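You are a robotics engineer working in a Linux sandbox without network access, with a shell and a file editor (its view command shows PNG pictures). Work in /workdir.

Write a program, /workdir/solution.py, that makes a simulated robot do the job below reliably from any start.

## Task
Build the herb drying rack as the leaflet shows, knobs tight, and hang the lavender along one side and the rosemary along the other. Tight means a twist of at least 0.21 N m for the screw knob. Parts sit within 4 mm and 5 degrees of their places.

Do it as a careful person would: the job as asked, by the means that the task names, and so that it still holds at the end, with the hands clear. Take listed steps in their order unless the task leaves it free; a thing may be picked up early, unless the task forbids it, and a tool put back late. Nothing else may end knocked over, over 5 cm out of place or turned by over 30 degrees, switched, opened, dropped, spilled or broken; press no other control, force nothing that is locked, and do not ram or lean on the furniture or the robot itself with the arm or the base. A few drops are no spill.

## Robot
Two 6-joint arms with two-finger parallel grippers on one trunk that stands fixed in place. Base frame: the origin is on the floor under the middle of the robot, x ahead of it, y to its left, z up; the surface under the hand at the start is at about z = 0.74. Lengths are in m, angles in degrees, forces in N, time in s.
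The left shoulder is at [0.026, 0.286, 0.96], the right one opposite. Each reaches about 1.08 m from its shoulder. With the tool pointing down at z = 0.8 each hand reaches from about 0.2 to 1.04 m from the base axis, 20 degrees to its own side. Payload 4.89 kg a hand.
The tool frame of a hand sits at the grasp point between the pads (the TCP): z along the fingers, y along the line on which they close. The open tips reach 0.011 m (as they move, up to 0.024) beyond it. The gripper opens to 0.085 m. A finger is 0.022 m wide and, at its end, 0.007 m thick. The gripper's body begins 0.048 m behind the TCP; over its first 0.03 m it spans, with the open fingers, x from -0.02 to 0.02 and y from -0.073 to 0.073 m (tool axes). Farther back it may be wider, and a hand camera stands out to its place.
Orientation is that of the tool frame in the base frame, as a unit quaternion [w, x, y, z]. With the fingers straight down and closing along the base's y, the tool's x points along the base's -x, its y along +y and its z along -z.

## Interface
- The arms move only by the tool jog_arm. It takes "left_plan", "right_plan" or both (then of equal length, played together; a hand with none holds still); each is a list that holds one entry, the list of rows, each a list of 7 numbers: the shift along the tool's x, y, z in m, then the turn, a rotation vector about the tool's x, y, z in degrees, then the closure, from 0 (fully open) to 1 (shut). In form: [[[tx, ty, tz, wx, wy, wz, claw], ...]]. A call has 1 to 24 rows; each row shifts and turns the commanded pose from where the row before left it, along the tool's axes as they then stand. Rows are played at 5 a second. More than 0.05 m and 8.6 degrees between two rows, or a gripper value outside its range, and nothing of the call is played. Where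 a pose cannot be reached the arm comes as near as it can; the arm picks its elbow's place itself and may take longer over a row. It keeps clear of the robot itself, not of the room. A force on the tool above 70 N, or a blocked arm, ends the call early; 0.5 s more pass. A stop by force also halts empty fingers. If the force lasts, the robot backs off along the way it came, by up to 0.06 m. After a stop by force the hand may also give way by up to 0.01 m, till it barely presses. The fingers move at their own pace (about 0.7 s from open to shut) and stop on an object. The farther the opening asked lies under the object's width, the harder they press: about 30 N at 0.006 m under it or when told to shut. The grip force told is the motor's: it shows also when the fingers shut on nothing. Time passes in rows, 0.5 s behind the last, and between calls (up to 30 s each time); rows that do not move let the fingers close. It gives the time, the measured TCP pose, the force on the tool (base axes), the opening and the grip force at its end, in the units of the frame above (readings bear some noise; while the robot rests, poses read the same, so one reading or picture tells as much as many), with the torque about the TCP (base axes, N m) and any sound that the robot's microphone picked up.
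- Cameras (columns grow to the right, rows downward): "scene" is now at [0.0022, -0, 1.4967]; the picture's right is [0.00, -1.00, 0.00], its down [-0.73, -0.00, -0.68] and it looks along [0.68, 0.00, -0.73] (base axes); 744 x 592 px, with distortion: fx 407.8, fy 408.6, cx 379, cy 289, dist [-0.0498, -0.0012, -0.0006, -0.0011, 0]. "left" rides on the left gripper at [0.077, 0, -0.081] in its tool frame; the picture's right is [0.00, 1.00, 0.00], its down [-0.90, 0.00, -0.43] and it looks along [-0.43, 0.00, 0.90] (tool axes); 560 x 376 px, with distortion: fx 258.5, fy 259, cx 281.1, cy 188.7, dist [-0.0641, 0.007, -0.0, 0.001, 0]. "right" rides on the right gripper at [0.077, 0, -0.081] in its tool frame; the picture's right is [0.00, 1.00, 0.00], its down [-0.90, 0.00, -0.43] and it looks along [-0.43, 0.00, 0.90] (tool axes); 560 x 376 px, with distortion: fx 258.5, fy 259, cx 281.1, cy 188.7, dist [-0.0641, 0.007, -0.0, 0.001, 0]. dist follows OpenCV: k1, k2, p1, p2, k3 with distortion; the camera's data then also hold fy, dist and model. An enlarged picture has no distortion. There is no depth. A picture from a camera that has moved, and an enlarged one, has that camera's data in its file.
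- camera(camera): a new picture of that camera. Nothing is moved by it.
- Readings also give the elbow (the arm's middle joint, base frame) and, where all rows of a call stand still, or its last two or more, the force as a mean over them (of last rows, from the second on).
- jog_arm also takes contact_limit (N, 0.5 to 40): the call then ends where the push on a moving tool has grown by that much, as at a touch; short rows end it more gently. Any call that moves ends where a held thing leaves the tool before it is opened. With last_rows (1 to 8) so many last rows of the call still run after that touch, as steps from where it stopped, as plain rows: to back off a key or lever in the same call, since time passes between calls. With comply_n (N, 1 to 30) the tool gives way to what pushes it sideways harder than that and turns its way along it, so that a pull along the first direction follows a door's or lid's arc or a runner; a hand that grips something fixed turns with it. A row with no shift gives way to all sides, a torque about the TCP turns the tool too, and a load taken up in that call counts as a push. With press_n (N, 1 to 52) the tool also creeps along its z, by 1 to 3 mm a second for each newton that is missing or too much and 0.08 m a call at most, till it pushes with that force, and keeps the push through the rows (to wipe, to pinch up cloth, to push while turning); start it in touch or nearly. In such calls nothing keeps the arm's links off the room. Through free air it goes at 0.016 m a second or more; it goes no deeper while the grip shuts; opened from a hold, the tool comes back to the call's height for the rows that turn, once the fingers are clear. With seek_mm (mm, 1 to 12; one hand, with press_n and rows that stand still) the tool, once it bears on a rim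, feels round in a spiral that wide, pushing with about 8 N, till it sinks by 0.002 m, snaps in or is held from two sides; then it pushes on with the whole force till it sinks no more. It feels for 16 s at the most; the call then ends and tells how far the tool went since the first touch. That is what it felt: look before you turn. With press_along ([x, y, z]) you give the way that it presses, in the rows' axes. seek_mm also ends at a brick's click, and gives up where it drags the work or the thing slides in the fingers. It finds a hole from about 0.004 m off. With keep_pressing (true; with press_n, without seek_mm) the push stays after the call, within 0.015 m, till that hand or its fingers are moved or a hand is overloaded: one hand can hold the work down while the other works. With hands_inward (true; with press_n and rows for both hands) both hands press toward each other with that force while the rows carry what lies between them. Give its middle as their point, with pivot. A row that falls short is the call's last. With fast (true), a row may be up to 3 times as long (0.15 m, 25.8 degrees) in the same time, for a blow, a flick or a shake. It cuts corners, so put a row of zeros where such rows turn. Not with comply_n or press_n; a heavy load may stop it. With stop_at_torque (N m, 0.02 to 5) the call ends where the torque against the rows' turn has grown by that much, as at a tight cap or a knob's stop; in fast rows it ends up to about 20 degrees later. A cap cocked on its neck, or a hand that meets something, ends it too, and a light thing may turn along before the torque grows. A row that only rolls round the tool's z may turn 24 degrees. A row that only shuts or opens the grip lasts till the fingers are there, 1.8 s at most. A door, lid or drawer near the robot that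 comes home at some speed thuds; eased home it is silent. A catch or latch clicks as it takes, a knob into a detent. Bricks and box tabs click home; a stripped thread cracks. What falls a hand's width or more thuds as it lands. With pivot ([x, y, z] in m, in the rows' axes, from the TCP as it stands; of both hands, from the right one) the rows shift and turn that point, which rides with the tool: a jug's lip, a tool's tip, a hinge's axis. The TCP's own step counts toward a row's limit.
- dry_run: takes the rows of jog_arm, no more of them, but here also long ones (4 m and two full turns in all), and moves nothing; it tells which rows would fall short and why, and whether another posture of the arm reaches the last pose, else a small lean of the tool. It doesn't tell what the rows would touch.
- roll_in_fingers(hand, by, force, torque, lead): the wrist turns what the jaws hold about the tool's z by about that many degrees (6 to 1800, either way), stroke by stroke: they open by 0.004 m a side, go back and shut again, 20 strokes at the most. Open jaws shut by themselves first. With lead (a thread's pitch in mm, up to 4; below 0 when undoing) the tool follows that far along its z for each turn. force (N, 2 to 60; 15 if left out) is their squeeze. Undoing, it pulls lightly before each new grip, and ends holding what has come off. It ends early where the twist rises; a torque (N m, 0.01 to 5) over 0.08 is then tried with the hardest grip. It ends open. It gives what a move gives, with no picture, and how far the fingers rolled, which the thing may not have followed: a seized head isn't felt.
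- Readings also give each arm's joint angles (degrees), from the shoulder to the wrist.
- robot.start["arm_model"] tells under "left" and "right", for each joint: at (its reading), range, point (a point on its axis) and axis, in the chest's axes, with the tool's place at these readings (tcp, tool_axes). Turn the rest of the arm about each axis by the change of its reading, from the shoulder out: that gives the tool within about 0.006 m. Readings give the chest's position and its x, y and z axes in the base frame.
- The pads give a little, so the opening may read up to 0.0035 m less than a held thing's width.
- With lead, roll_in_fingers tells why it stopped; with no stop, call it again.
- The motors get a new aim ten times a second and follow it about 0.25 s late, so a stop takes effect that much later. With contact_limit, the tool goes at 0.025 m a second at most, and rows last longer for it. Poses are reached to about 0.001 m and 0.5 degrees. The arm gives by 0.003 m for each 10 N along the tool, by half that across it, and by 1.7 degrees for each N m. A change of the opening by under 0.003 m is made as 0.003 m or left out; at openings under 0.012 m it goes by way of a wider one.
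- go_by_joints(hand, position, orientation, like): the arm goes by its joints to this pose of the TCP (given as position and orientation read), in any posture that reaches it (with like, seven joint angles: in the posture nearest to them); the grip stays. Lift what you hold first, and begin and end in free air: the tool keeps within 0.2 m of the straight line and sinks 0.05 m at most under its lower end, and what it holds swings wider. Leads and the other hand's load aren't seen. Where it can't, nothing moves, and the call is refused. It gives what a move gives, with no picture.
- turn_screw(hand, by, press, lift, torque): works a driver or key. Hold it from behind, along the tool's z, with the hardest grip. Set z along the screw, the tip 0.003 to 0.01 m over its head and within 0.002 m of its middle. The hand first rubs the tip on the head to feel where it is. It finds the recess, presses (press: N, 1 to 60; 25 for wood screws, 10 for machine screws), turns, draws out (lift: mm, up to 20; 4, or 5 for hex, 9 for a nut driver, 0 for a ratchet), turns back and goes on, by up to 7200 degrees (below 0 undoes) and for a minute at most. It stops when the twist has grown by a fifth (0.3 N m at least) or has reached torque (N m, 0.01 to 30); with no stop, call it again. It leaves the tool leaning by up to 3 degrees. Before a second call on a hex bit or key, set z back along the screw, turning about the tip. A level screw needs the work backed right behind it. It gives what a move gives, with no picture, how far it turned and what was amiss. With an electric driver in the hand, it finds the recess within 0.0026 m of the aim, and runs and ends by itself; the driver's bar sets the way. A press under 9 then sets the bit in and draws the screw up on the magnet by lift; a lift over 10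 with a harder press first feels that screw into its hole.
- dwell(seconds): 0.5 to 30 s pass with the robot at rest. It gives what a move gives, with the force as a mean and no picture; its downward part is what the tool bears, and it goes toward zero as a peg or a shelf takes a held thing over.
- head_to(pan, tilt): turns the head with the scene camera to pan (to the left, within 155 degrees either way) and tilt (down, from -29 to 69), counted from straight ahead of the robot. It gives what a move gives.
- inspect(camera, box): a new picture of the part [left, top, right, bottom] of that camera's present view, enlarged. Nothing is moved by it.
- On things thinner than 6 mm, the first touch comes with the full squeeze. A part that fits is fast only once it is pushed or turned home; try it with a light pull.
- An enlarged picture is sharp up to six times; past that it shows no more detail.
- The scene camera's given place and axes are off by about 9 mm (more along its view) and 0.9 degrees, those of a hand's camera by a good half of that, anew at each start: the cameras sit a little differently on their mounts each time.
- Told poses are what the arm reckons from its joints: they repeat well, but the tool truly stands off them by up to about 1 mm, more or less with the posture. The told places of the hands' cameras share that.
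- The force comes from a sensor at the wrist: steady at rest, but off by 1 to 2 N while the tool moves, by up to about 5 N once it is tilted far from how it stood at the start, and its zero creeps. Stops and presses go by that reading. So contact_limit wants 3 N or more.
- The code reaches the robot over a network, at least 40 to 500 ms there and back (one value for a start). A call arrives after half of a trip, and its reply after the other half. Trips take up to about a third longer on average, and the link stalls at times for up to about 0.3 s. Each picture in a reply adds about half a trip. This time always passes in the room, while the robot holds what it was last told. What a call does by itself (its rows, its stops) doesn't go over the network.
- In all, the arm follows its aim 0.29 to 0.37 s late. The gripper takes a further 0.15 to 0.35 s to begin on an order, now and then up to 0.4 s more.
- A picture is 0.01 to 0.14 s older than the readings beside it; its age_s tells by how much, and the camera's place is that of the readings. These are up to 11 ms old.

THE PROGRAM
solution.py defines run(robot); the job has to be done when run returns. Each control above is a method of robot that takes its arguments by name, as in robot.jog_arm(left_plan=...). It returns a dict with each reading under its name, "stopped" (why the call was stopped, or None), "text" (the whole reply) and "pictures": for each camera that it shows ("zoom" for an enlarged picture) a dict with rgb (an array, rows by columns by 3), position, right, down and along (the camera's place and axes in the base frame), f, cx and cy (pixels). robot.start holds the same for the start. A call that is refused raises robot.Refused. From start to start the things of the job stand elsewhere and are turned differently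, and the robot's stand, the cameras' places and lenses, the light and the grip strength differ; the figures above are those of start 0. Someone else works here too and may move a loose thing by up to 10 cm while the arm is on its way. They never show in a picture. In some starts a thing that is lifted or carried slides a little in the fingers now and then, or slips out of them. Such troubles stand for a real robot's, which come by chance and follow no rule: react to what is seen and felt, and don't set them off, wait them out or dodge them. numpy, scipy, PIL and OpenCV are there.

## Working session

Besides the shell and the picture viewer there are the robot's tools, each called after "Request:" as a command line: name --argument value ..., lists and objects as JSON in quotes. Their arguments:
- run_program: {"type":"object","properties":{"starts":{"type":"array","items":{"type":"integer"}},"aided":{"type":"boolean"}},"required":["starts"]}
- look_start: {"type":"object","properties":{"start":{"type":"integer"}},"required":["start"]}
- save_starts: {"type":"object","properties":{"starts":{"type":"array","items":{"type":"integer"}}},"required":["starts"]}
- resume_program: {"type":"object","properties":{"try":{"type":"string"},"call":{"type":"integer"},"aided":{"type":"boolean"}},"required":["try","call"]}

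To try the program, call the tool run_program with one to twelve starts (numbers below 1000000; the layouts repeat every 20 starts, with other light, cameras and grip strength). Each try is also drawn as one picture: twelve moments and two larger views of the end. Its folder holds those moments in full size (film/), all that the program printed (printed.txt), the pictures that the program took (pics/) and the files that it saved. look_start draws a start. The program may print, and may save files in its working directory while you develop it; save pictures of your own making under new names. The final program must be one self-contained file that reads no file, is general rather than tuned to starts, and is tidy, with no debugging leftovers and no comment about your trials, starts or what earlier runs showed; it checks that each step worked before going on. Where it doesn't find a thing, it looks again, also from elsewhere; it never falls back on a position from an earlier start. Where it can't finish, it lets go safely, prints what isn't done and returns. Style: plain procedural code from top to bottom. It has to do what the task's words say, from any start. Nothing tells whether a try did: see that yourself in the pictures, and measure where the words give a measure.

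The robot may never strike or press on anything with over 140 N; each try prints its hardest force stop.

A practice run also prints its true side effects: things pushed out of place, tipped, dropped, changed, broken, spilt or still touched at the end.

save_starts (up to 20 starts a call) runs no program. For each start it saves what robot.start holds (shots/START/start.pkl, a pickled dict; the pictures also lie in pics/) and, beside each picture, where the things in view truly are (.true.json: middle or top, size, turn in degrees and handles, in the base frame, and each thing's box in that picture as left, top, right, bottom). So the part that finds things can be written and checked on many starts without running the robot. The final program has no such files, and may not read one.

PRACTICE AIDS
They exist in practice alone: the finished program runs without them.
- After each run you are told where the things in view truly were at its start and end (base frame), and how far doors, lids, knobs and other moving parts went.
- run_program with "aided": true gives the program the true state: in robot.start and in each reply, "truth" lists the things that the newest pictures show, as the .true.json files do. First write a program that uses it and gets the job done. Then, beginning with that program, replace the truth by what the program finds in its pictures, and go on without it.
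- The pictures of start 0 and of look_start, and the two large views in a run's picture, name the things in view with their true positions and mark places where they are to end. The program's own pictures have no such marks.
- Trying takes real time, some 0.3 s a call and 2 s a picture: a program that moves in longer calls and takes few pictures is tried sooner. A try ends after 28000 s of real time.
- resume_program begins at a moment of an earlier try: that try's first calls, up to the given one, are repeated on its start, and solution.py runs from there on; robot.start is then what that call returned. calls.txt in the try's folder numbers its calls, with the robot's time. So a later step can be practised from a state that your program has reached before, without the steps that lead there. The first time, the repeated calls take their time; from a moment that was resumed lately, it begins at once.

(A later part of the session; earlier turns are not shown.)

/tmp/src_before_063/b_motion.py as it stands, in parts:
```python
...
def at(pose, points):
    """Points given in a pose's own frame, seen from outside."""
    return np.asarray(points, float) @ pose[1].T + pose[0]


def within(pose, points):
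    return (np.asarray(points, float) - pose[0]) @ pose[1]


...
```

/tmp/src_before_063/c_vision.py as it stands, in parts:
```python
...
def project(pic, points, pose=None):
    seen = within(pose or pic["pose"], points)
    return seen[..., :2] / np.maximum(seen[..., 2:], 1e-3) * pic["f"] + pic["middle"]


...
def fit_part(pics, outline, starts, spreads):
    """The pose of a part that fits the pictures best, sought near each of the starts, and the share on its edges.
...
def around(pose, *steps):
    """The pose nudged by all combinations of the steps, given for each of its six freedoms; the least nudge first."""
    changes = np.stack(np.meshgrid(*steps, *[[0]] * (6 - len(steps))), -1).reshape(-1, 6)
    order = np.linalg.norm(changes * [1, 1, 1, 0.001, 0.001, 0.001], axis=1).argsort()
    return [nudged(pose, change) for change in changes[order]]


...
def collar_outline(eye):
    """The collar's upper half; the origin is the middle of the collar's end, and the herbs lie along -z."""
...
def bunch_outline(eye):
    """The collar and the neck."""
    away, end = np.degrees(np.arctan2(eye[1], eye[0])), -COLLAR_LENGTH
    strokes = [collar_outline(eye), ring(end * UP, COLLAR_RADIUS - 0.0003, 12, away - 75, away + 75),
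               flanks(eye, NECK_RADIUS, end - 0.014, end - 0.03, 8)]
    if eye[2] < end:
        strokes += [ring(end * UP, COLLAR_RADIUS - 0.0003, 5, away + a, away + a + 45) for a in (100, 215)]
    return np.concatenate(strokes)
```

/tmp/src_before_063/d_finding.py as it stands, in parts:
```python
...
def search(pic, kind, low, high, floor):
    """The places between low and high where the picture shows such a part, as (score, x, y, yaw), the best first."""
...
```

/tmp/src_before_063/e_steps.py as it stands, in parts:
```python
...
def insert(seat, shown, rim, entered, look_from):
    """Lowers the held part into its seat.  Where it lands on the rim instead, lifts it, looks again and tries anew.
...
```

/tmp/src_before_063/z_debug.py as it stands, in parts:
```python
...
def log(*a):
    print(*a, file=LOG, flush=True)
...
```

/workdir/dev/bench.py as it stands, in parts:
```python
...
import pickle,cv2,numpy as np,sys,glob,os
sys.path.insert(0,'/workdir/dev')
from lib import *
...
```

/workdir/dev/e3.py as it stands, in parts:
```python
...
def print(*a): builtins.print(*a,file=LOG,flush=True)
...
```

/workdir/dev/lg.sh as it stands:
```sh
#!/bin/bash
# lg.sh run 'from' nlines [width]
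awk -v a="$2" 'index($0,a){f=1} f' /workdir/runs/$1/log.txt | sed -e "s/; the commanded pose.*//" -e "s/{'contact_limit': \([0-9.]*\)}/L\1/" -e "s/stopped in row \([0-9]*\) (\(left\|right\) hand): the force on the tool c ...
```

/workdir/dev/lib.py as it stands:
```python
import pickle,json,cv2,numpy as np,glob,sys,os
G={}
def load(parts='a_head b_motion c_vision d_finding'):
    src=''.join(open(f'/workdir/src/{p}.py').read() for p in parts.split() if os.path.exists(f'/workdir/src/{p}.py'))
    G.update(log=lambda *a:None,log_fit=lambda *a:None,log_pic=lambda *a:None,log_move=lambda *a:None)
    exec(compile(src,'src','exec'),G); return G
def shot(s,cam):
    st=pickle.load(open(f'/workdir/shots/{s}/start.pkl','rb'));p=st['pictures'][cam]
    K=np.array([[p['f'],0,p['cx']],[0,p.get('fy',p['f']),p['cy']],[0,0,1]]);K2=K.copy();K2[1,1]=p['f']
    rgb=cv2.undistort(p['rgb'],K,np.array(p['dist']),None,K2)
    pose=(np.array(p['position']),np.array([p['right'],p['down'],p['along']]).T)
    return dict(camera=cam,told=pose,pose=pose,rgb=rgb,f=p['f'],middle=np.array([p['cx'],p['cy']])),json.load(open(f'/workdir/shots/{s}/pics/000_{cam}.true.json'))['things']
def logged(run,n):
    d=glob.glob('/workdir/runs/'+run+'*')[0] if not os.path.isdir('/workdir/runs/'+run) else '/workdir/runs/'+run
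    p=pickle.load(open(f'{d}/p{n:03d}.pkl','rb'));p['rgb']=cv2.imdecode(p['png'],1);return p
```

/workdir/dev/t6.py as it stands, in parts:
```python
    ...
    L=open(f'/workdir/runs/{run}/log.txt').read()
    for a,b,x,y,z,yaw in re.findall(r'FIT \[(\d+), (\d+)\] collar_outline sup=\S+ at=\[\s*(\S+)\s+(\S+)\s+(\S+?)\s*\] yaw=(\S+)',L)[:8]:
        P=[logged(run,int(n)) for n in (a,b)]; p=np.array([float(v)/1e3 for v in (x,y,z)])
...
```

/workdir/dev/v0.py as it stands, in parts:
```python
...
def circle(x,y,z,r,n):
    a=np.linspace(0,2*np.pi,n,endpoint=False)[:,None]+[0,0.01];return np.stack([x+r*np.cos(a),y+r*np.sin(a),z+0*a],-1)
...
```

```bash
cd /workdir && dev/lg.sh 063_start215 '== lavender' 200 200 | sed -e 's/T=\[[^]]*\]//' | sed -n '14,85p'
```

```text
pic 42 left f=625
FIT [42] collar sup=0.89 m=9 at=[ 581.3 -175.1 1024.9] yaw=0.0 d=[-1.4 -3. 0.3] [ 0. -0. 0.] 
 t=626 l p=[ 582. -144.2 1054.3] z=[ -0.1 -40.5] yaw=-0.3 F=[0.4, -1.6, -1.0]  w=31.9 g=0 
pic 43 left f=608
FIT [42, 43] collar sup=0.72 m=9 at=[ 580.8 -174.1 1025.5] yaw=0.0 d=[-0.4 0.3 1.1] [ 0. -0. 0.] 
 t=629 l p=[ 580.9 -163.5 1036.8] z=[ 0. -40.6] yaw=-0.2 F=[0.0, 0.8, 0.8]  w=31.6 g=0 L4.0 
 t=631 l p=[ 581.2 -163.3 1037. ] z=[ 0. -40.6] yaw=-0.2 F=[0.1, 1.9, 2.1]  w=18.4 g=9 
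 t=632 r p=[ 582.7 -200.1 1021.1] z=[ 0. 40.4] yaw=90.1 F=[-2.0, -1.0, 0.1]  w=31.6 g=0 
 t=634 r p=[ 582.2 -284.8 1105.1] z=[ 0.2 40.5] yaw=89.9 F=[-2.2, -0.6, 0.1]  w=31.6 g=0 
 t=638 l p=[711.5 147.1 984.1] z=[0. 0.2] yaw=7.1 F=[0.6, -0.7, -0.7]  w=18.0 g=9 
pic 44 left f=573
FIT [44] bunch sup=0.85 m=6 at=[711.7 148.5 971.6] yaw=7.3 d=[0.6 0.9 3.8] [0.6 0. 0. ] 
FIT [44] rail sup=0.97 m=4 at=[663.3 79.5 944. ] yaw=-82.7 d=[-0.4 0.5 -0. ] [-0. -0. 0.1] 
 t=640 l p=[696.8 145.3 979.5] z=[ 0.1 -0.5] yaw=7.4 F=[1.0, -0.6, -0.5]  w=18.0 g=9 
 t=642 l p=[671.9 141.6 979.9] z=[ 0.1 -0.5] yaw=7.4 F=[1.4, -0.6, -1.2]  w=18.0 g=10 L3.0 
pic 45 left f=554
FIT [45] bunch sup=0.63 m=-1 at=[671.9 140.9 963.6] yaw=7.2 d=[ 0.1 -0.4 -0.6] [0. 0. 0.] 
FIT [45] rail sup=0.86 m=6 at=[663.1 79.2 944. ] yaw=-82.7 d=[-0.2 0.2 -0.1] [ 0. -0. 0.] 
 t=644 l p=[671.9 142.6 982.1] z=[ 0.1 -0.4] yaw=7.1 F=[0.7, -0.8, -1.2]  w=18.0 g=9 L4.0 
 t=646 l p=[671.9 142.4 982.2] z=[0. 0.1] yaw=7.2 F=[0.9, -0.9, -1.4]  w=18.0 g=9 
miss [-0.4 0.3 -0. ]
 t=648 l p=[671.7 142.3 969.4] z=[0. 0.1] yaw=7.2 F=[0.7, -0.7, -0.7]  w=18.0 g=9 L3.0 ['TOUCH4
set_down [ 0.2 -0.4 -6. ]
 t=649 l p=[711.3 148.5 984.8] z=[0. 0.2] yaw=7.2 F=[0.5, -1.4, -0.9]  w=18.0 g=8 
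TROUBLE the bunch does not go into its slot
== lavender (1, -0.0615) 1 648.9
 t=650 l p=[711.2 147.4 984.9] z=[ 0.1 -0.3] yaw=7.2 F=[0.9, -0.9, -0.9]  w=18.0 g=9 
pic 46 left f=576
FIT [46] bunch sup=0.76 m=3 at=[710.3 147.7 967.7] yaw=7.3 d=[-0.5 0.6 -1.4] [-0.2 -0. 0. ] 
FIT [46] rail sup=1.00 m=4 at=[663.2 79.2 944.1] yaw=-82.7 d=[-0.2 0.3 0.1] [ 0. -0. 0.1] 
 t=652 l p=[697.9 144.6 985.8] z=[ 0. -0.1] yaw=7.7 F=[1.0, -0.6, -0.8]  w=18.0 g=9 
 t=654 l p=[672.5 141.1 985.7] z=[ 0.2 -0. ] yaw=7.6 F=[0.6, -1.1, -0.6]  w=18.0 g=9 L3.0 
pic 47 left f=578
FIT [47] bunch sup=0.78 m=2 at=[671.7 141.6 968.6] yaw=7.7 d=[-0.5 0.6 -1.4] [-0.2 -0. 0. ] 
FIT [47] rail sup=0.87 m=6 at=[663. 79.3 944. ] yaw=-82.7 d=[-0.2 0.2 0. ] [ 0. -0. 0.] 
 t=656 l p=[672.5 140.9 983.1] z=[-0.1 0.1] yaw=7.4 F=[0.4, -0.7, -0.6]  w=18.0 g=8 L4.0 
 t=658 l p=[672.5 140.9 983.1] z=[-0.1 0.1] yaw=7.4 F=[0.3, -0.8, -0.6]  w=18.0 g=9 
miss [-0.3 0.8 -0. ]
 t=659 l p=[671.6 141.9 983.1] z=[-0.1 0.1] yaw=7.4 F=[0.7, -0.8, -0.8]  w=18.0 g=8 
miss [ 0.6 -0.2 -0. ]
 t=660 l p=[672.4 142. 983.1] z=[-0.1 0.1] yaw=7.4 F=[0.5, -0.7, -1.0]  w=18.0 g=9 
miss [-0.2 -0.3 -0. ]
 t=662 l p=[672.7 142.1 969.5] z=[-0. -0.2] yaw=7.4 F=[0.9, -0.4, 0.0]  w=18.0 g=9 L3.0 ['TOUCH4
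set_down [ 0.5 0.3 -6.8]
 t=664 l p=[711.6 146.7 985.4] z=[-0.1 0.2] yaw=7.3 F=[0.4, -1.2, -1.1]  w=18.0 g=9 
TROUBLE the bunch does not go into its slot
== lavender (1, -0.0615) 2 663.8
 t=668 l p=[ 602.5 346.9 1018.8] z=[-0.2 -0. ] yaw=-0.1 F=[1.0, -1.2, -0.8]  w=18.0 g=9 
 t=672 l p=[603.2 346.7 933.1] z=[-0.2 -0. ] yaw=-0.1 F=[0.9, -0.8, -0.9]  w=18.0 g=9 L4.0 
 t=674 l p=[603.4 346.5 900.3] z=[-0.1 -0. ] yaw=-0.1 F=[0.2, -0.4, -0.4]  w=18.0 g=8 L4.0 
 t=676 l p=[603.4 346.4 900.2] z=[-0.1 -0. ] yaw=-0.1 F=[0.8, -0.4, -0.4]  w=29.3 g=0 
 t=678 l p=[602.8 346.2 960.3] z=[-0.1 -0. ] yaw=-0.1 F=[0.2, -0.7, -1.5]  w=29.5 g=0 
 t=682 l p=[ 399.5 500.7 1147.4] z=[ 0.2 -0. ] yaw=-0.1 F=[0.9, -0.9, -0.4]  w=29.3 g=0 
 t=682 r p=[ 400.5 -500.3 1150.3] z=[0.1 0. ] yaw=-0.1 F=[-0.4, -0.4, -0.5]  w=31.6 g=0 
 t=686 l p=[ 661.7 78.9 1001.8] z=[ 0.2 -0.1] yaw=-83.0 F=[0.7, -0.8, -0.7]  w=29.3 g=0 
pic 48 left f=231
spot base []
FIT [48] base sup=0.63 m=6 at=[659.9 95.9 770.3] yaw=-82.9 d=[-16.7 0.3 0.2] [ 0. -0. -0.1] 
 t=689 l p=[ 661.4 78.3 1000.7] z=[ 0.3 -0.1] yaw=-82.8 F=[0.2, -0.8, -0.7]  w=29.3 g=0 
pic 49 left f=231
spot base []
FIT [49] base sup=0.61 m=6 at=[660.8 85.7 770.7] yaw=-82.9 d=[-7.2 -0.3 0.9] [ 0. 0. -0.2] 
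 t=695 l p=[ 399.2 500.2 1149.4] z=[ 0.2 -0.1] yaw=-0.3 F=[0.9, -0.8, -0.8]  w=29.3 g=0 
 t=695 r p=[ 400.4 -500.2 1149.6] z=[0.1 0. ] yaw=-0.1 F=[-1.0, -0.1, -0.2]  w=31.6 g=0 
pic 50 scene f=489
spot base [[0.122, 0.663, 0.077, 96.0]]
 t=702 l p=[ 663. 77.9 1000.8] z=[-0.1 -0.1] yaw=-83.9 F=[0.4, -0.8, -0.8]  w=29.3 g=0 
pic 51 left f=231
spot base []
FIT [51] base sup=0.57 m=5 at=[657.9 108.4 770.6] yaw=-82.9 d=[-31.2 -1.3 0.8] [0. 0. 1.1] 
 t=706 r p=[ 400.5 -500.1 1149.6] z=[0.1 0. ] yaw=-0.1 F=[-1.2, -0.3, 0.1]  w=31.6 g=0 
 t=708 l p=[ 675.9 300.8 1069.9] z=[ 0.3 -0.1] yaw=-89.9 F=[0.8, -0.9, -0.7]  w=29.3 g=0 
```

```bash
cd /workdir && grep -nE "^cal|^pads|confirm|rail on base|TROUBLE|set_down" runs/063_start215/log.txt | cut -c1-170
```

```text
6:pads right 1.0 [  2.72   1.49 -11.91   0.01  -0.2    0.6 ]
8:pads left 1.0 [-5.62 -2.23 -8.84  0.35 -0.02  0.03]
19:cal [-5.72 -2.67 -8.74  0.13  0.02  0.03] 0.92 [662.1  78.5 769.8]
36:TROUBLE the dish is no longer where it was seen
65:set_down [-0.8  0.3 -1. ]
70:confirm dish 1 [ 0.4 -0.8 -1.5] [ 0.1  0.4 -0.2] 1.0
95:set_down [ 0.8 -0.5 -1.6]
100:confirm dish -1 [ 2.1  0.4 -1.8] [ 0.1  0.7 -0. ] 1.0
125:set_down [ 0.   0.1 -1.1]
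130:confirm post 1 [-0.3  0.1  0.9] [ 0.  0. -0.] 0.91
152:set_down [ 0.1 -0.6  0.4]
157:confirm post -1 [0.2 0.1 0.5] [0.  0.1 0.5] 0.84
176:set_down [-0.  -0.3 -1.4]
181:confirm rail 0 [ 0.2 -0.  -1. ] [-0.3  0.1 -0. ] 0.97
202:set_down [ 0.  -0.2  4.7]
210:rail on base [ -0.2   0.8 174.5] 0.01
214:confirm knob -1 [-0.9 -0.4 -1.1] [-0.  0.  0.] 0.92
236:set_down [ 0.2 -0.1  4.9]
244:rail on base [ -0.4   0.9 174.2] 0.03
248:confirm knob 1 [-1.2 -0.4 -0.3] [0. 0. 0.] 0.89
285:set_down [ 0.2 -0.4 -6. ]
287:TROUBLE the bunch does not go into its slot
306:set_down [ 0.5  0.3 -6.8]
308:TROUBLE the bunch does not go into its slot
```

```bash
cd /workdir && dev/lg.sh 063_start215 '== lavender' 14 200 | sed -e 's/T=\[[^]]*\]//'; python3 dev/ov.py /workdir/runs/063_start215 3 40 41 42 43 44 45; cat runs/*/printed.txt | grep -v "^drop" | sort | uniq -c | sort -rn | head -40
```

```text
== lavender (1, -0.0615) 0 603.4
 t=607 r p=[ 591.2 -310.3 854.4] z=[-0.2 0. ] yaw=-0.0 F=[-1.1, -0.2, 0.0]  w=39.6 g=0 
pic 40 right f=231
spot lavender [[0.814, 0.595, -0.203, 180.0], [0.749, 0.595, -0.258, 180.0], [0.673, 0.595, -0.313, 180.0]]
FIT [40] bunch sup=0.76 m=11 at=[ 594. -310.8 751.5] yaw=179.6 d=[-2.3 -1.7 -0.9] [-0.4 0.3 -0. ] 
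 t=610 r p=[ 573.6 -310.6 798.4] z=[-2.7 -0.1] yaw=-0.5 F=[-0.8, -0.3, 0.3]  w=31.6 g=0 
pic 41 right f=566
FIT [40, 41] bunch sup=0.79 m=7 at=[ 594.3 -310.8 749.4] yaw=180.0 d=[-2.1 0. 0.4] [ 0.4 -1.6 0. ] 
 t=613 r p=[ 573.5 -310.7 768.5] z=[-4.1 -0.2] yaw=0.0 F=[-1.1, -0.4, -0.1]  w=31.6 g=0 L4.0 
 t=615 r p=[ 573.6 -310.7 768.7] z=[-4.1 -0.2] yaw=-0.1 F=[-0.9, -0.5, 0.4]  w=18.0 g=9 
 t=616 r p=[ 572.8 -310.7 838.3] z=[-4. -0.2] yaw=-0.1 F=[-1.0, -0.3, -0.6]  w=18.0 g=9 
 t=621 r p=[ 582.7 -200.3 1020.5] z=[ 0.1 40.6] yaw=90.0 F=[-2.3, -1.1, 0.1]  w=18.0 g=9 
 t=624 l p=[ 647.2 -140. 1055. ] z=[ -0.1 -40.2] yaw=-0.5 F=[0.1, -1.4, -0.7]  w=39.6 g=0 
pic 42 left f=625
     66 The rack is built and the herbs are hung.
     50 Trying again: dropped.
     44 Trying again: the post does not go into its seat.
     39 Trying again: the left hand fell short of its goal.
     27 Trying again: the fingers met something on their way to the dish.
     23 ok
     15 Trying again: the fingers met something on their way to the lying post.
     15 Trying again: the dish is no longer where it was seen.
     14 Trying again: the fingers met something on their way to the knob.
     13 Trying again: the fingers did not shut on the dish.
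     13 Trying again: the dish does not go into its seat.
     12 Trying again: the post is not as it should be in the right hand.
     12 Trying again: the lavender does not go into its slot.
     12    the left hand fell short of its goal
     11 Trying again: there is no room for the hand around the rail.
      9 Trying again: the post does not sit in its place.
      9 Traceback (most recent call last):
      9   File "<frozen runpy>", line 88, in _run_code
      9   File "<frozen runpy>", line 203, in _run_module_as_main
      8 Trying again: the left hand was stopped: stopped in row 12 (left hand): the force on the tool passed its limit at 70 N (the readings are from after the stop); the commanded pose is now the measured one.
      7 Trying again: the dish does not sit in its place.
      6 Trying again: the post is no longer where it was seen.
      6 Trying again: the left hand was stopped: stopped in row 2 (left hand): the held thing left the tool; the commanded pose is now the measured one.
      5 Trying again: the fingers did not shut on the rosemary.
      5 Not finished: no loose post can be found within reach.
      5 Not finished: a post could not be put in its place.
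      4 failed a post could not be put in its place
      4 failed a dish could not be put in its place
      4 TypeError: print() got an unexpected keyword argument 'file'
      4 Trying again: the left hand was stopped: stopped in row 5 (left hand): the held thing left the tool; the commanded pose is now the measured one.
      4 Trying again: the fingers met something on their way to the rosemary.
      4   File "solution.py", line 1822, in run
      4   File "solution.py", line 1743, in log
      4   File "solution.py", line 1651, in install
      4     ~~~~~~~^^^^^^^^^^^
      4     ~~~~~^^^^^^^^^^^^^^^^^^^^^^^^^^
      4     ~~~^^^^^^^^^^^^^^^^^^^^^^^^^^^^^^^^^^^^^^^^^^^^^^^^
      4     print(*a, file=LOG, flush=True)
```

View /tmp/a.png

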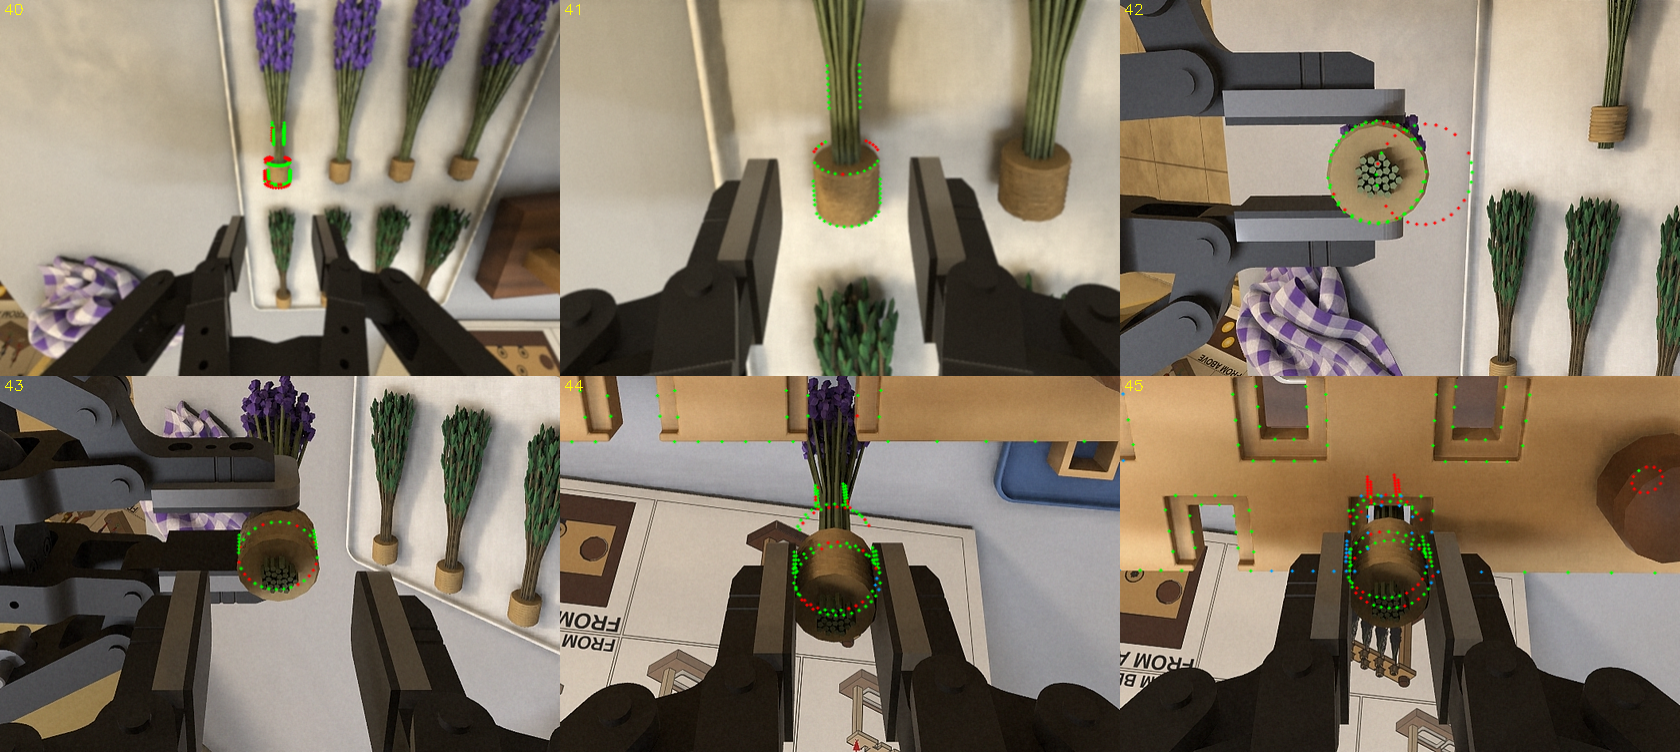

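```bash
cd /workdir && cat > dev/bst.py <<'E'
import re,glob,numpy as np,sys
np.set_printoptions(suppress=True,precision=1,linewidth=200)
for d in sorted(glob.glob('runs/063_*')+glob.glob('runs/049_*')):
    L=open(d+'/log.txt').read()
    pads=re.search(r'pads right [\d.]+ \[(.*)\]',L).group(1); pl=re.search(r'pads left [\d.]+ \[(.*)\]',L).group(1)
    cal=re.search(r'cal \[(.*?)\]',L)
    if '== lav' not in L: continue
    L=L[L.index('== lav'):]
    z=[float(m.split()[2]) for m in re.findall(r'FIT \[\d+, \d+\] bunch_outline.*?at=\[(.*?)\]',L)]
    sd=[float(m.split()[2]) for m in re.findall(r'set_down \[(.*?)\]',L)]
    h=[float(m.split()[2]) for m in re.findall(r'FIT \[\d+, \d+\] collar_outline.*?at=\[[ \d.-]*10\d\d\.\d* *\].*?d=\[(.*?)\]',L)]
    y=[float(m.split()[1]) for m in re.findall(r'FIT \[\d+\] collar_outline.*?d=\[(.*?)\]',L)]
    print(d[5:],np.array(pads.split(),float)[:3],'L-cal',(np.array(pl.split(),float)-np.array(cal.group(1).split(),float))[:3],'z %.1f±%.1f'%(np.mean(z),np.std(z)),'y %.1f'%np.mean(y),'h %.1f'%np.mean(h),'sd',np.array(sd))
E
python3 dev/bst.py
```

```text
049_start200 [-0.9  3.4  5.3] L-cal [ 0.2  0.3 -0.1] z 751.5±0.7 y -2.4 h 1.0 sd [-0.7 -1.1 -1.5 -1.8 -1.5 -1.7 -2.1 -1.9]
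049_start201 [-4.9  1.  -6.4] L-cal [ 0.4  0.5 -0.2] z 751.4±0.4 y -1.4 h 0.3 sd [-0.6 -0.9 -0.4 -1.3 -0.9 -2.3 -0.8 -1.4]
049_start203 [ 0.8  2.1 -5.9] L-cal [ 0.1  0.9 -0.2] z 751.2±0.3 y -2.3 h -0.2 sd [ 1.1 -0.3  1.  -0.1 -1.2 -1.2 -1.6 -1. ]
049_start204 [ 3.1  1.3 -9. ] L-cal [ 0.4  0.6 -0.2] z 751.7±0.2 y -1.8 h -0.6 sd [ 0.1 -0.8  1.8  0.6 -1.4  0.6 -1.8 -0.9]
049_start205 [4.4 2.8 7.3] L-cal [ 0.1  0.4 -0.1] z 751.4±0.4 y -2.1 h 0.0 sd [ 2.9  1.4  2.3  1.9 -1.   0.1 -1.8 -0.6]
049_start206 [-0.2  0.7  2.8] L-cal [-0.1  0.3 -0. ] z 752.1±0.3 y -0.2 h 0.4 sd [-1.3 -0.9 -0.6 -0.6 -1.  -0.8 -1.9 -2.1]
049_start207 [4.9 2.9 1.1] L-cal [ 0.1  0.3 -0. ] z 751.1±0.3 y -2.3 h 0.9 sd [-1.6 -0.4 -1.  -1.6 -1.3 -1.5 -0.1 -1.5]
049_start208 [-3.2  1.8  9.7] L-cal [ 0.1  0.7 -0.2] z 751.1±0.5 y -2.6 h 0.3 sd [-0.6 -0.6 -0.8 -0.9 -0.9 -1.7 -0.1 -1.3]
049_start209 [-1.1  3.7  2. ] L-cal [ 0.1  0.4 -0.1] z 751.9±0.3 y -1.6 h 0.4 sd [-0.7 -0.9 -1.1  0.5 -0.8 -1.3  0.3 -0.2]
049_start210 [-5.5  1.6 -2.8] L-cal [ 0.2  0.3 -0. ] z 751.5±0.3 y -2.2 h 0.7 sd [-0.6  1.3 -0.3  0.4 -0.8 -0.2 -0.9 -0.8]
049_start211 [ -4.2   6.5 -10.9] L-cal [-0.1  0.4 -0.1] z 751.0±0.4 y -2.0 h -0.4 sd [ 0.   2.9 -0.3 -0.2 -0.6 -1.2  0.2 -1.5]
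063_start212 [ 4.2  4.  -2.9] L-cal [-0.   0.4 -0. ] z 751.6±0.4 y -1.7 h 0.4 sd [-1.  -1.1 -0.7  0.3 -0.6 -0.8 -1.9 -0.6]
063_start213 [1.1 2.3 6.9] L-cal [ 0.   0.4 -0.1] z 751.0±0.4 y -2.2 h 0.7 sd [-0.7 -0.2  1.2  0.9  3.4 -1.4 -0.5 -0.7]
063_start214 [2.  1.5 2.4] L-cal [ 0.   0.2 -0. ] z 751.6±0.4 y -2.5 h -0.1 sd [-0.7 -0.9  0.8 -0.2 -1.9  0.3 -0.7 -1.4]
063_start215 [  2.7   1.5 -11.9] L-cal [ 0.1  0.4 -0.1] z 749.4±0.0 y -3.0 h 1.1 sd [-6.  -6.8]
063_start216 [3.  1.8 1.7] L-cal [ 0.2  0.8 -0.2] z 750.5±0.3 y -3.5 h -1.0 sd [ 0.3  0.2  0.9  0.9 -0.   1.  -1.6 -1.2]
063_start217 [ 0.3 -5.7  3.6] L-cal [ 0.4  0.4 -0.1] z 751.3±0.5 y -2.1 h -0.3 sd [-0.5  2.1  1.3 -0.  -0.8 -1.6 -1.9 -0.5]
063_start218 [ 0.9  1.4 -2.4] L-cal [ 0.2  0.4 -0.1] z 750.9±0.3 y -2.8 h -0.2 sd [-0.3  3.4 -0.4 -0.5 -0.6 -2.1 -1.1  1.2]
063_start219 [-0.2  1.7  0.7] L-cal [ 0.2  0.3 -0.1] z 751.1±0.2 y -2.0 h -0.1 sd [-0.   2.8  1.5 -0.7 -0.6 -1.1  1.  -1.4]
063_start220 [ 1.7 -3.6 -3.3] L-cal [ 0.2  0.7 -0.2] z 751.6±0.3 y -1.7 h -0.2 sd [-0.   0.9 -0.  -1.6 -0.8 -0.5 -0.8 -0.4]
063_start221 [ 0.7  0.1 -4. ] L-cal [ 0.1  1.1 -0.2] z 751.7±0.4 y -2.1 h -1.0 sd [-1.4 -0.2 -0.6 -0.  -0.9  2.8  3.1 -0.7]
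063_start223 [-0.5  2.4  4.6] L-cal [ 0.2  0.5 -0.1] z 751.5±0.2 y -1.5 h 0.4 sd [-1.9 -0.3 -1.2  2.4 -0.8 -0.6 -1.1 -1.8]
```

```bash
cd /workdir && cat dev/ov.py; cat > dev/t41.py <<'E'
import sys; sys.path.insert(0,'dev')
from lib import *
import pickle
G=load('a_head b_motion c_vision d_finding e_steps'); G['log_job']=lambda *a:None
globals().update({k:v for k,v in G.items() if k not in('load',)})
def jobs(run):
    out=[]
    with open(f'/workdir/runs/{run}/jobs.pkl','rb') as f:
        while True:
            try: out.append(pickle.load(f))
            except EOFError: return out
ims=[]
for j in jobs('063_start215'):
    if j['pics'] in ([40,41],[42,43],[44],[45]) and j['name']!='rail_outline':
        p=logged('063_start215',j['pics'][-1]); p['pose']=j['poses'][-1]
        o=at(j['part'],G[j['name']](within(j['part'],p['pose'][0])))
        uv=project(p,o[:,0]); c=uv.mean(0).astype(int)
        im=cv2.resize(p['rgb'][:,:,::-1],None,fx=3,fy=3,interpolation=cv2.INTER_CUBIC)
        im=np.clip(im.astype(float)*1.5,0,255).astype(np.uint8)
        for u in uv: cv2.circle(im,tuple((u*3+1).astype(int)),2,(0,255,0),-1)
        im=cv2.copyMakeBorder(im,300,300,300,300,0)
        ims.append(im[c[1]*3+20:c[1]*3+580,c[0]*3+100:c[0]*3+500])
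cv2.imwrite('/tmp/a.png',np.hstack(ims))
E
python3 dev/t41.py
```

```text
"""ov.py run cols n1 n2 ... : montage of pictures with their fits"""
import sys,pickle,cv2,numpy as np,glob,os
d=glob.glob('/workdir/runs/'+sys.argv[1]+'*')[0] if not os.path.isdir(sys.argv[1]) else sys.argv[1];cols=int(sys.argv[2]);fits={}
if os.path.exists(d+'/fits.pkl'):
  with open(d+'/fits.pkl','rb') as f:
    while True:
        try:
            for n,uv,g,s in pickle.load(f): fits.setdefault(n,[]).append((uv,g,s))
        except EOFError: break
ims=[]
for a in sys.argv[3:]:
    n=int(a.rstrip('r'));p=pickle.load(open(f'{d}/p{n:03d}.pkl','rb'));im=cv2.imdecode(p['png'],1)[...,::-1].copy()
    for uv,g,s in ([] if a.endswith('r') else fits.get(n,[])[-3:]):
        for q,a1,b in zip(uv,g,s):
            if np.abs(q).max()<3000: cv2.circle(im,(int(q[0]*16),int(q[1]*16)),16,(0,255,0) if a1 else (0,0,255) if b else (255,160,0),-1,cv2.LINE_AA,4)
    if im.shape[1]!=560: im=cv2.resize(im,(473,376),interpolation=cv2.INTER_AREA);im=np.pad(im,((0,0),(0,87),(0,0)))
    im=cv2.resize(im,(560,376));cv2.putText(im,str(n),(3,14),0,.5,(0,255,255),1);ims.append(im)
while len(ims)%cols: ims.append(0*ims[0])
cv2.imwrite('/tmp/a.png',np.vstack([np.hstack(ims[i:i+cols]) for i in range(0,len(ims),cols)]))
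```

View /tmp/a.png

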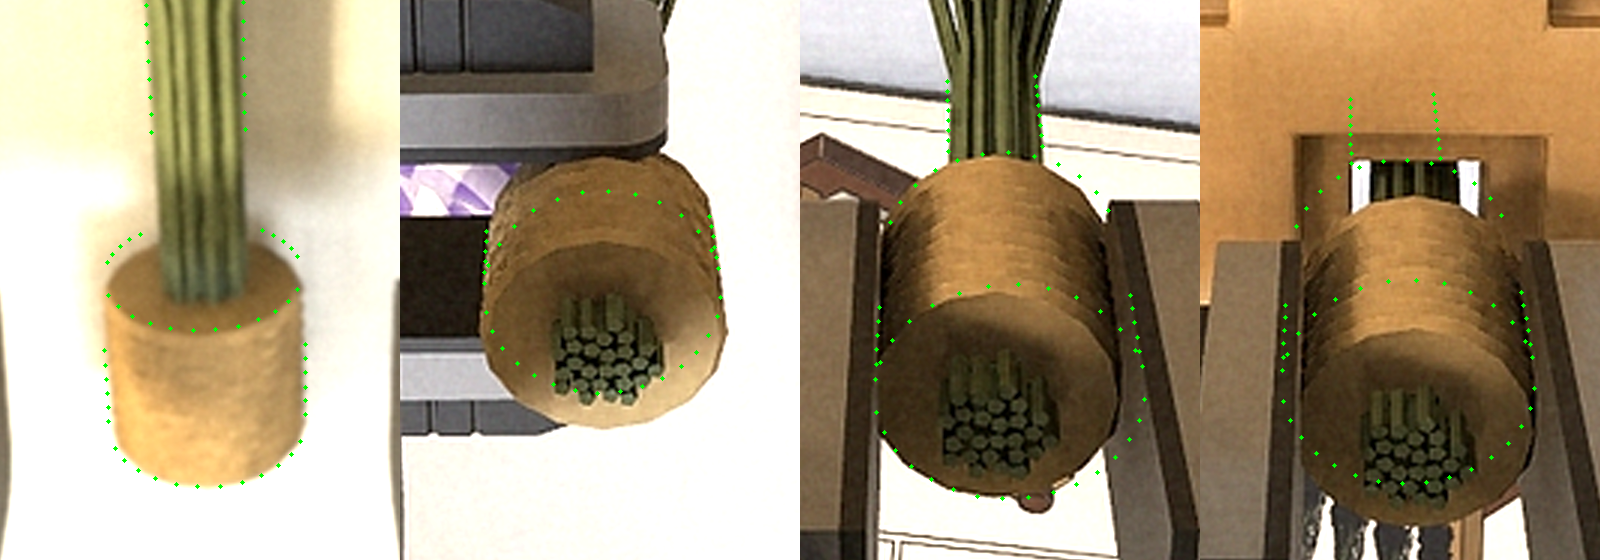

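```bash
cd /workdir && cat > dev/hand.py <<'E'
import sys; sys.path.insert(0,'/workdir/dev')
from lib import *
import pickle,re
from multiprocessing import Pool
G=load('a_head b_motion c_vision d_finding e_steps'); G['log_job']=lambda *a:None
globals().update({k:v for k,v in G.items() if k not in('load',)})
cv2.setNumThreads(1)
def jobs(run):
    out=[]
    with open(f'/workdir/runs/{run}/jobs.pkl','rb') as f:
        while True:
            try: out.append(pickle.load(f))
            except EOFError: return out
def cases():
    out=[]
    for d in sorted(glob.glob('/workdir/runs/063_*')+glob.glob('/workdir/runs/049_*')):
        run=d.split('/')[-1]; L=open(d+'/log.txt').read()
        if '== lav' not in L: continue
        J=jobs(run)
        for blk in L[L.index('== lav'):].split('== ')[1:]:
            m=re.search(r'FIT \[(\d+), (\d+)\] collar_outline',blk); t=re.search(r'l p=\[(.*?)\].*\nset_down',blk)
            if not(m and t) or blk.index('set_down')<m.start(): continue
            two=next(j for j in J if j['pics']==[int(m[1]),int(m[2])]); one=next(j for j in J if j['pics']==[int(m[1])])
            holds=[next(j for j in J if j['pics']==[int(n)] and j['name']=='bunch_outline') for n in re.findall(r'FIT \[(\d+)\] bunch_outline',blk[m.end():])]
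            rail=float(re.findall(r'rail_outline.*?at=\[(.*?)\]',blk)[-1].split()[2])
            depth=float(t[1].split()[2])-rail-15+1
            out.append((run,one,two,holds,depth))
    return out
def pics_of(run,j):
    ps=[logged(run,n) for n in j['pics']]
    for p,q in zip(ps,j['poses']): p['pose']=q
    return ps
def report(name,e):
    e=np.array(e);print(name,len(e),'mean %.2f sd %.2f'%(e.mean(),e.std()),'pct',np.percentile(e,[0,2,10,50,90,98,100]).round(1))
E
cat > dev/t42.py <<'E'
from hand import *
C=cases()
report('depth',[c[4]-14.7 for c in C])
def f(c):
    run,one,two,holds,depth=c; ps=pics_of(run,two); out=[]
    for starts,sp in (([0],0.001),((0,0.004,-0.004),0.001),((0,0.003,-0.003,0.006,-0.006),0.001),([0],0.003)):
        part,sup=fit_part(ps,collar_outline,around(two['starts'][0],[0],[0],starts),[0.003,0.003,sp,.01,.01,.01])
        out.append((depth-14.7+1e3*within(two['part'],part[0])[2],sup))
    return out
with Pool(os.cpu_count()) as P: R=np.array(P.map(f,C))
for k in range(R.shape[1]): report(k,R[:,k,0]); report('  sup',R[:,k,1]*10)
for c,r in zip(C,R):
    if np.abs(r[:,0]).max()>2.2: print(c[0],c[2]['pics'],r.round(2).tolist())
E
cd dev && nproc && time OMP_NUM_THREADS=1 python3 t42.py
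```

```text
2
depth 169 mean 0.48 sd 1.18 pct [-3.3 -1.5 -0.7  0.4  1.3  4.1  5.3]
0 169 mean 0.48 sd 1.18 pct [-3.3 -1.5 -0.7  0.4  1.3  4.1  5.3]
  sup 169 mean 7.97 sd 0.74 pct [4.3 6.2 7.1 8.2 8.8 8.9 9. ]
1 169 mean 0.43 sd 1.33 pct [-5.  -1.6 -0.7  0.4  1.4  4.1  5.3]
  sup 169 mean 8.02 sd 0.70 pct [4.3 6.2 7.1 8.2 8.8 8.9 9. ]
2 169 mean 0.51 sd 1.26 pct [-6.5 -1.3 -0.7  0.4  1.4  4.1  5.3]
  sup 169 mean 8.04 sd 0.66 pct [5.  6.4 7.1 8.2 8.8 9.  9.3]
3 169 mean 0.52 sd 1.24 pct [-4.4 -1.4 -0.6  0.4  1.6  4.   5.1]
  sup 169 mean 8.05 sd 0.71 pct [4.6 5.8 7.1 8.2 8.6 9.  9.3]
049_start200 [66, 67] [[-0.6, 0.68], [-4.97, 0.78], [1.15, 0.71], [1.09, 0.71]]
049_start200 [82, 83] [[0.0, 0.68], [4.14, 0.85], [4.08, 0.85], [4.08, 0.82]]
049_start205 [41, 42] [[5.3, 0.75], [5.3, 0.75], [5.3, 0.75], [5.08, 0.82]]
049_start205 [81, 82] [[3.2, 0.8], [3.2, 0.8], [3.2, 0.8], [3.1, 0.82]]
049_start205 [89, 90] [[-0.0, 0.64], [-4.7, 0.7], [0.99, 0.68], [-4.42, 0.72]]
049_start205 [97, 98] [[3.1, 0.86], [3.1, 0.86], [3.1, 0.86], [3.07, 0.86]]
049_start206 [83, 84] [[-0.1, 0.64], [-4.72, 0.75], [-0.1, 0.64], [-4.31, 0.75]]
049_start209 [87, 88] [[2.6, 0.75], [2.6, 0.75], [2.6, 0.75], [2.66, 0.75]]
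049_start210 [97, 98] [[1.0, 0.43], [1.0, 0.43], [-6.48, 0.75], [1.1, 0.46]]
049_start211 [47, 48] [[4.7, 0.65], [0.65, 0.9], [0.73, 0.9], [0.71, 0.9]]
063_start213 [71, 72] [[3.4, 0.82], [3.4, 0.82], [4.45, 0.82], [4.38, 0.82]]
063_start215 [42, 43] [[-3.3, 0.72], [1.9, 0.8], [2.63, 0.82], [2.0, 0.8]]
063_start216 [56, 57] [[4.0, 0.88], [4.0, 0.88], [4.0, 0.88], [3.9, 0.9]]
063_start216 [112, 113] [[3.4, 0.86], [3.4, 0.86], [3.4, 0.86], [3.28, 0.86]]
063_start218 [49, 50] [[3.5, 0.71], [3.5, 0.71], [3.5, 0.71], [3.53, 0.71]]
063_start218 [57, 58] [[2.8, 0.8], [2.8, 0.8], [2.8, 0.8], [2.69, 0.82]]
063_start218 [97, 98] [[2.3, 0.78], [2.3, 0.78], [2.3, 0.78], [2.36, 0.8]]
063_start221 [52, 53] [[1.3, 0.78], [1.3, 0.78], [1.3, 0.78], [2.33, 0.78]]
063_start221 [84, 85] [[4.9, 0.82], [4.9, 0.82], [4.9, 0.82], [4.84, 0.85]]
063_start221 [92, 93] [[4.1, 0.79], [4.1, 0.79], [4.1, 0.79], [3.04, 0.79]]
real	0m26.625s
user	0m45.837s
sys	0m3.511s
```

```bash
cd /workdir && grep -l "is not where it was" runs/*/printed.txt | head; for f in $(grep -l "no longer where" runs/0{3,4,5,6}*/log.txt); do echo -n "$f: "; awk '/^== /{s=$2" "$3" "$4} /no longer where/{printf "%s | ", s}' $f | cut -c1-100; echo; done | grep -v '^$' | head -40; dev/lg.sh 063_start216 '== dish' 60 170 | sed -e 's/T=\[[^]]*\]//' | grep -v "^pic"
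```

```text
runs/033_start74/printed.txt
runs/033_start61/log.txt: dish -1 0 | 
runs/033_start72/log.txt: dish 1 0 | 
runs/033_start75/log.txt: dish -1 0 | 
runs/033_start78/log.txt: dish 1 0 | 
runs/052_start73/log.txt: post -1 0 | 
runs/053_start77/log.txt: post 1 4 | post 1 10 | post 1 11 | 
runs/058_start203/log.txt: dish 1 7 | dish 1 11 | 
runs/061_start203/log.txt: dish -1 7 | dish -1 9 | 
runs/063_start215/log.txt: dish 1 0 | 
runs/063_start216/log.txt: dish -1 0 | 
== dish 1 0 27.0
 t=43 l p=[563.1 372.6 839.8] z=[0.1 0.1] yaw=-90.1 F=[0.1, 0.5, -0.1]  w=39.9 g=0 
spot dish [[0.948, 0.653, 0.405, 90.0], [0.901, 0.563, 0.405, 90.0], [0.146, 0.543, 0.452, 0.0], [0.269, 0.48, 0.365, 84.0], [0.262, 0.483, 0.44, 78.0], [0.13, 0.63, 0.36
FIT [7] dish sup=1.00 m=35 at=[561.8 407.1 761.1] yaw=-89.7 d=[-2.1 -0.7 0.6] [0.1 0.1 0.3] 
 t=46 l p=[562.9 406.8 796.6] z=[0.2 0.3] yaw=-89.9 F=[0.2, 0.3, -1.7]  w=67.2 g=0 
FIT [7, 8] dish sup=1.00 m=32 at=[561.9 407.1 761.2] yaw=-89.7 d=[0. 0.1 0.1] [ 0. 0.1 -0. ] 
 t=48 l p=[562.3 406.6 767.4] z=[0. 0.1] yaw=-89.7 F=[0.6, 0.7, -0.6]  w=67.2 g=0 L4.0 
 t=50 l p=[562.2 406.6 768.2] z=[0. 0.1] yaw=-89.7 F=[-0.3, 0.8, -0.6]  w=58.0 g=33 
 t=54 l p=[712.8 71. 824.5] z=[-0.1 -0. ] yaw=-88.4 F=[0.0, 0.0, -1.6]  w=58.0 g=33 
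FIT [9] dish sup=0.95 m=23 at=[712.8 71.4 816.8] yaw=-88.7 d=[ 0.2 -0.1 -0.7] [-0. 1.3 -0.1] 
FIT [9] base sup=0.96 m=7 at=[711.1 126. 768.7] yaw=-88.5 d=[ 0.5 -0. 0.2] [ 0. 0. -0.1] 
 t=57 l p=[713.3 70.1 799.4] z=[-0.3 -0.1] yaw=-88.6 F=[-0.8, -0.4, -1.7]  w=58.0 g=32 L4.0 
 t=58 l p=[713.4 70.2 799.2] z=[-0.3 -0.1] yaw=-88.6 F=[-0.4, -0.2, -1.5]  w=58.0 g=32 
miss [-0.8 0.3 -0. ]
 t=59 l p=[712.1 70.9 799. ] z=[0.3 0. ] yaw=-88.1 F=[0.0, 0.4, -1.2]  w=58.0 g=32 
miss [ 0.4 -0.4 -0. ]
 t=60 l p=[712.8 70.9 789.8] z=[0.3 0. ] yaw=-88.1 F=[0.1, 0.3, -0.6]  w=58.0 g=33 L3.0 ['TOUCH4
set_down [0.3 0.4 0.1]
 t=62 l p=[712.8 70.9 789.9] z=[0.3 0. ] yaw=-88.1 F=[-0.5, 0.5, -0.7]  w=68.0 g=0 
 t=63 l p=[712.7 51.7 882.5] z=[-0.1 -0.2] yaw=-88.6 F=[-0.3, 0.6, -0.8]  w=68.0 g=0 
FIT [10] dish sup=1.00 m=28 at=[712.5 73.6 783.8] yaw=-88.4 d=[-2. -0.1 1.4] [-0.7 -2.2 0. ] 
confirm dish 1 [-2. -0.1 1.4] [-0.7 -2.2 0. ] 1.0
TROUBLE the dish does not sit in its place
== dish 1 1 63.3
 t=65 l p=[713.9 51.5 882.5] z=[-0. -0.1] yaw=-88.6 F=[-1.0, 0.4, -0.8]  w=68.0 g=0 
FIT [11] dish sup=1.00 m=35 at=[712.6 71.1 782.5] yaw=-88.3 d=[ 0.4 -0. -0. ] [0.2 0.7 0.1] 
 t=66 l p=[712.7 70.8 817.5] z=[-0.3 0.3] yaw=-88.3 F=[0.1, 0.7, -0.2]  w=68.0 g=0 
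FIT [11, 12] dish sup=0.88 m=28 at=[712.6 71.3 782.5] yaw=-88.2 d=[-0.1 -0. 0. ] [-0. 0.1 0.1] 
 t=69 l p=[712.6 70.8 790. ] z=[-0.2 0.2] yaw=-88.2 F=[-0.5, 0.7, -0.7]  w=68.0 g=0 L4.0 
 t=71 l p=[712.5 70.8 790. ] z=[-0.2 0.2] yaw=-88.2 F=[-0.5, 0.4, -0.7]  w=58.0 g=33 
 t=74 l p=[712.4 71.3 824.7] z=[-0.2 0.2] yaw=-88.2 F=[-0.5, -0.2, -1.3]  w=58.0 g=33 
FIT [13] dish sup=0.95 m=23 at=[712.6 71.4 816.3] yaw=-88.3 d=[ 0.3 -0.1 -0.9] [-0. 1.5 -0. ] 
FIT [13] base sup=0.91 m=5 at=[711. 126. 769.] yaw=-88.4 d=[ 0.6 -0.1 0.5] [ 0. -0. -0.1] 
 t=76 l p=[713.2 70.8 800.4] z=[ 0.2 -1. ] yaw=-88.2 F=[-0.4, 0.0, -1.1]  w=58.0 g=33 L4.0 
 t=77 l p=[713.2 70.8 799.9] z=[-0.3 -1.2] yaw=-88.2 F=[-0.5, -0.1, -1.7]  w=58.0 g=33 
miss [-0.6 0.2 -0. ]
 t=78 l p=[713.4 70.9 791.2] z=[-0.1 -1.2] yaw=-88.2 F=[-0.6, 0.0, -0.7]  w=58.0 g=32 L3.0 ['TOUCH4
set_down [ 0.8 -0.1 -0.2]
 t=80 l p=[712.4 70.6 791.3] z=[-0.1 -1.2] yaw=-88.2 F=[-0.1, 0.4, -0.5]  w=68.0 g=0 
 t=81 l p=[712.3 51.8 882.3] z=[-0.1 -0.3] yaw=-88.7 F=[-0.2, 0.7, -1.0]  w=68.0 g=0 
FIT [14] dish sup=1.00 m=34 at=[712. 70.3 782.4] yaw=-88.4 d=[ 1.2 -0.7 -0.1] [0.3 0.6 0. ] 
confirm dish 1 [ 1.2 -0.7 -0.1] [0.3 0.6 0. ] 1.0
== dish -1 0 81.2
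 t=85 l p=[654.9 373.1 840.9] z=[0.1 0. ] yaw=-89.8 F=[-0.2, 0.3, 0.1]  w=68.0 g=0 
spot dish [[0.888, 0.653, 0.405, 90.0], [0.404, 0.658, 0.307, 174.0], [0.179, 0.688, 0.347, 78.0], [0.146, 0.673, 0.455, 6.0], [0.123, 0.718, 0.307, 12.0], [0.115, 0.785,
FIT [15] dish sup=1.00 m=34 at=[651.9 407.6 761.3] yaw=-89.8 d=[-2.6 -0.6 0.8] [-0. 0.3 0.2] 
 t=87 l p=[652.3 408. 797.2] z=[0.2 0. ] yaw=-89.7 F=[0.2, -0.4, -0.1]  w=68.0 g=0 
FIT [15, 16] dish sup=0.00 m=9 at=[652. 407.6 761.1] yaw=-89.8 d=[-0. 0. -0.2] [-0. 0.1 0. ] 
TROUBLE the dish is no longer where it was seen
== dish -1 1 87.3
```

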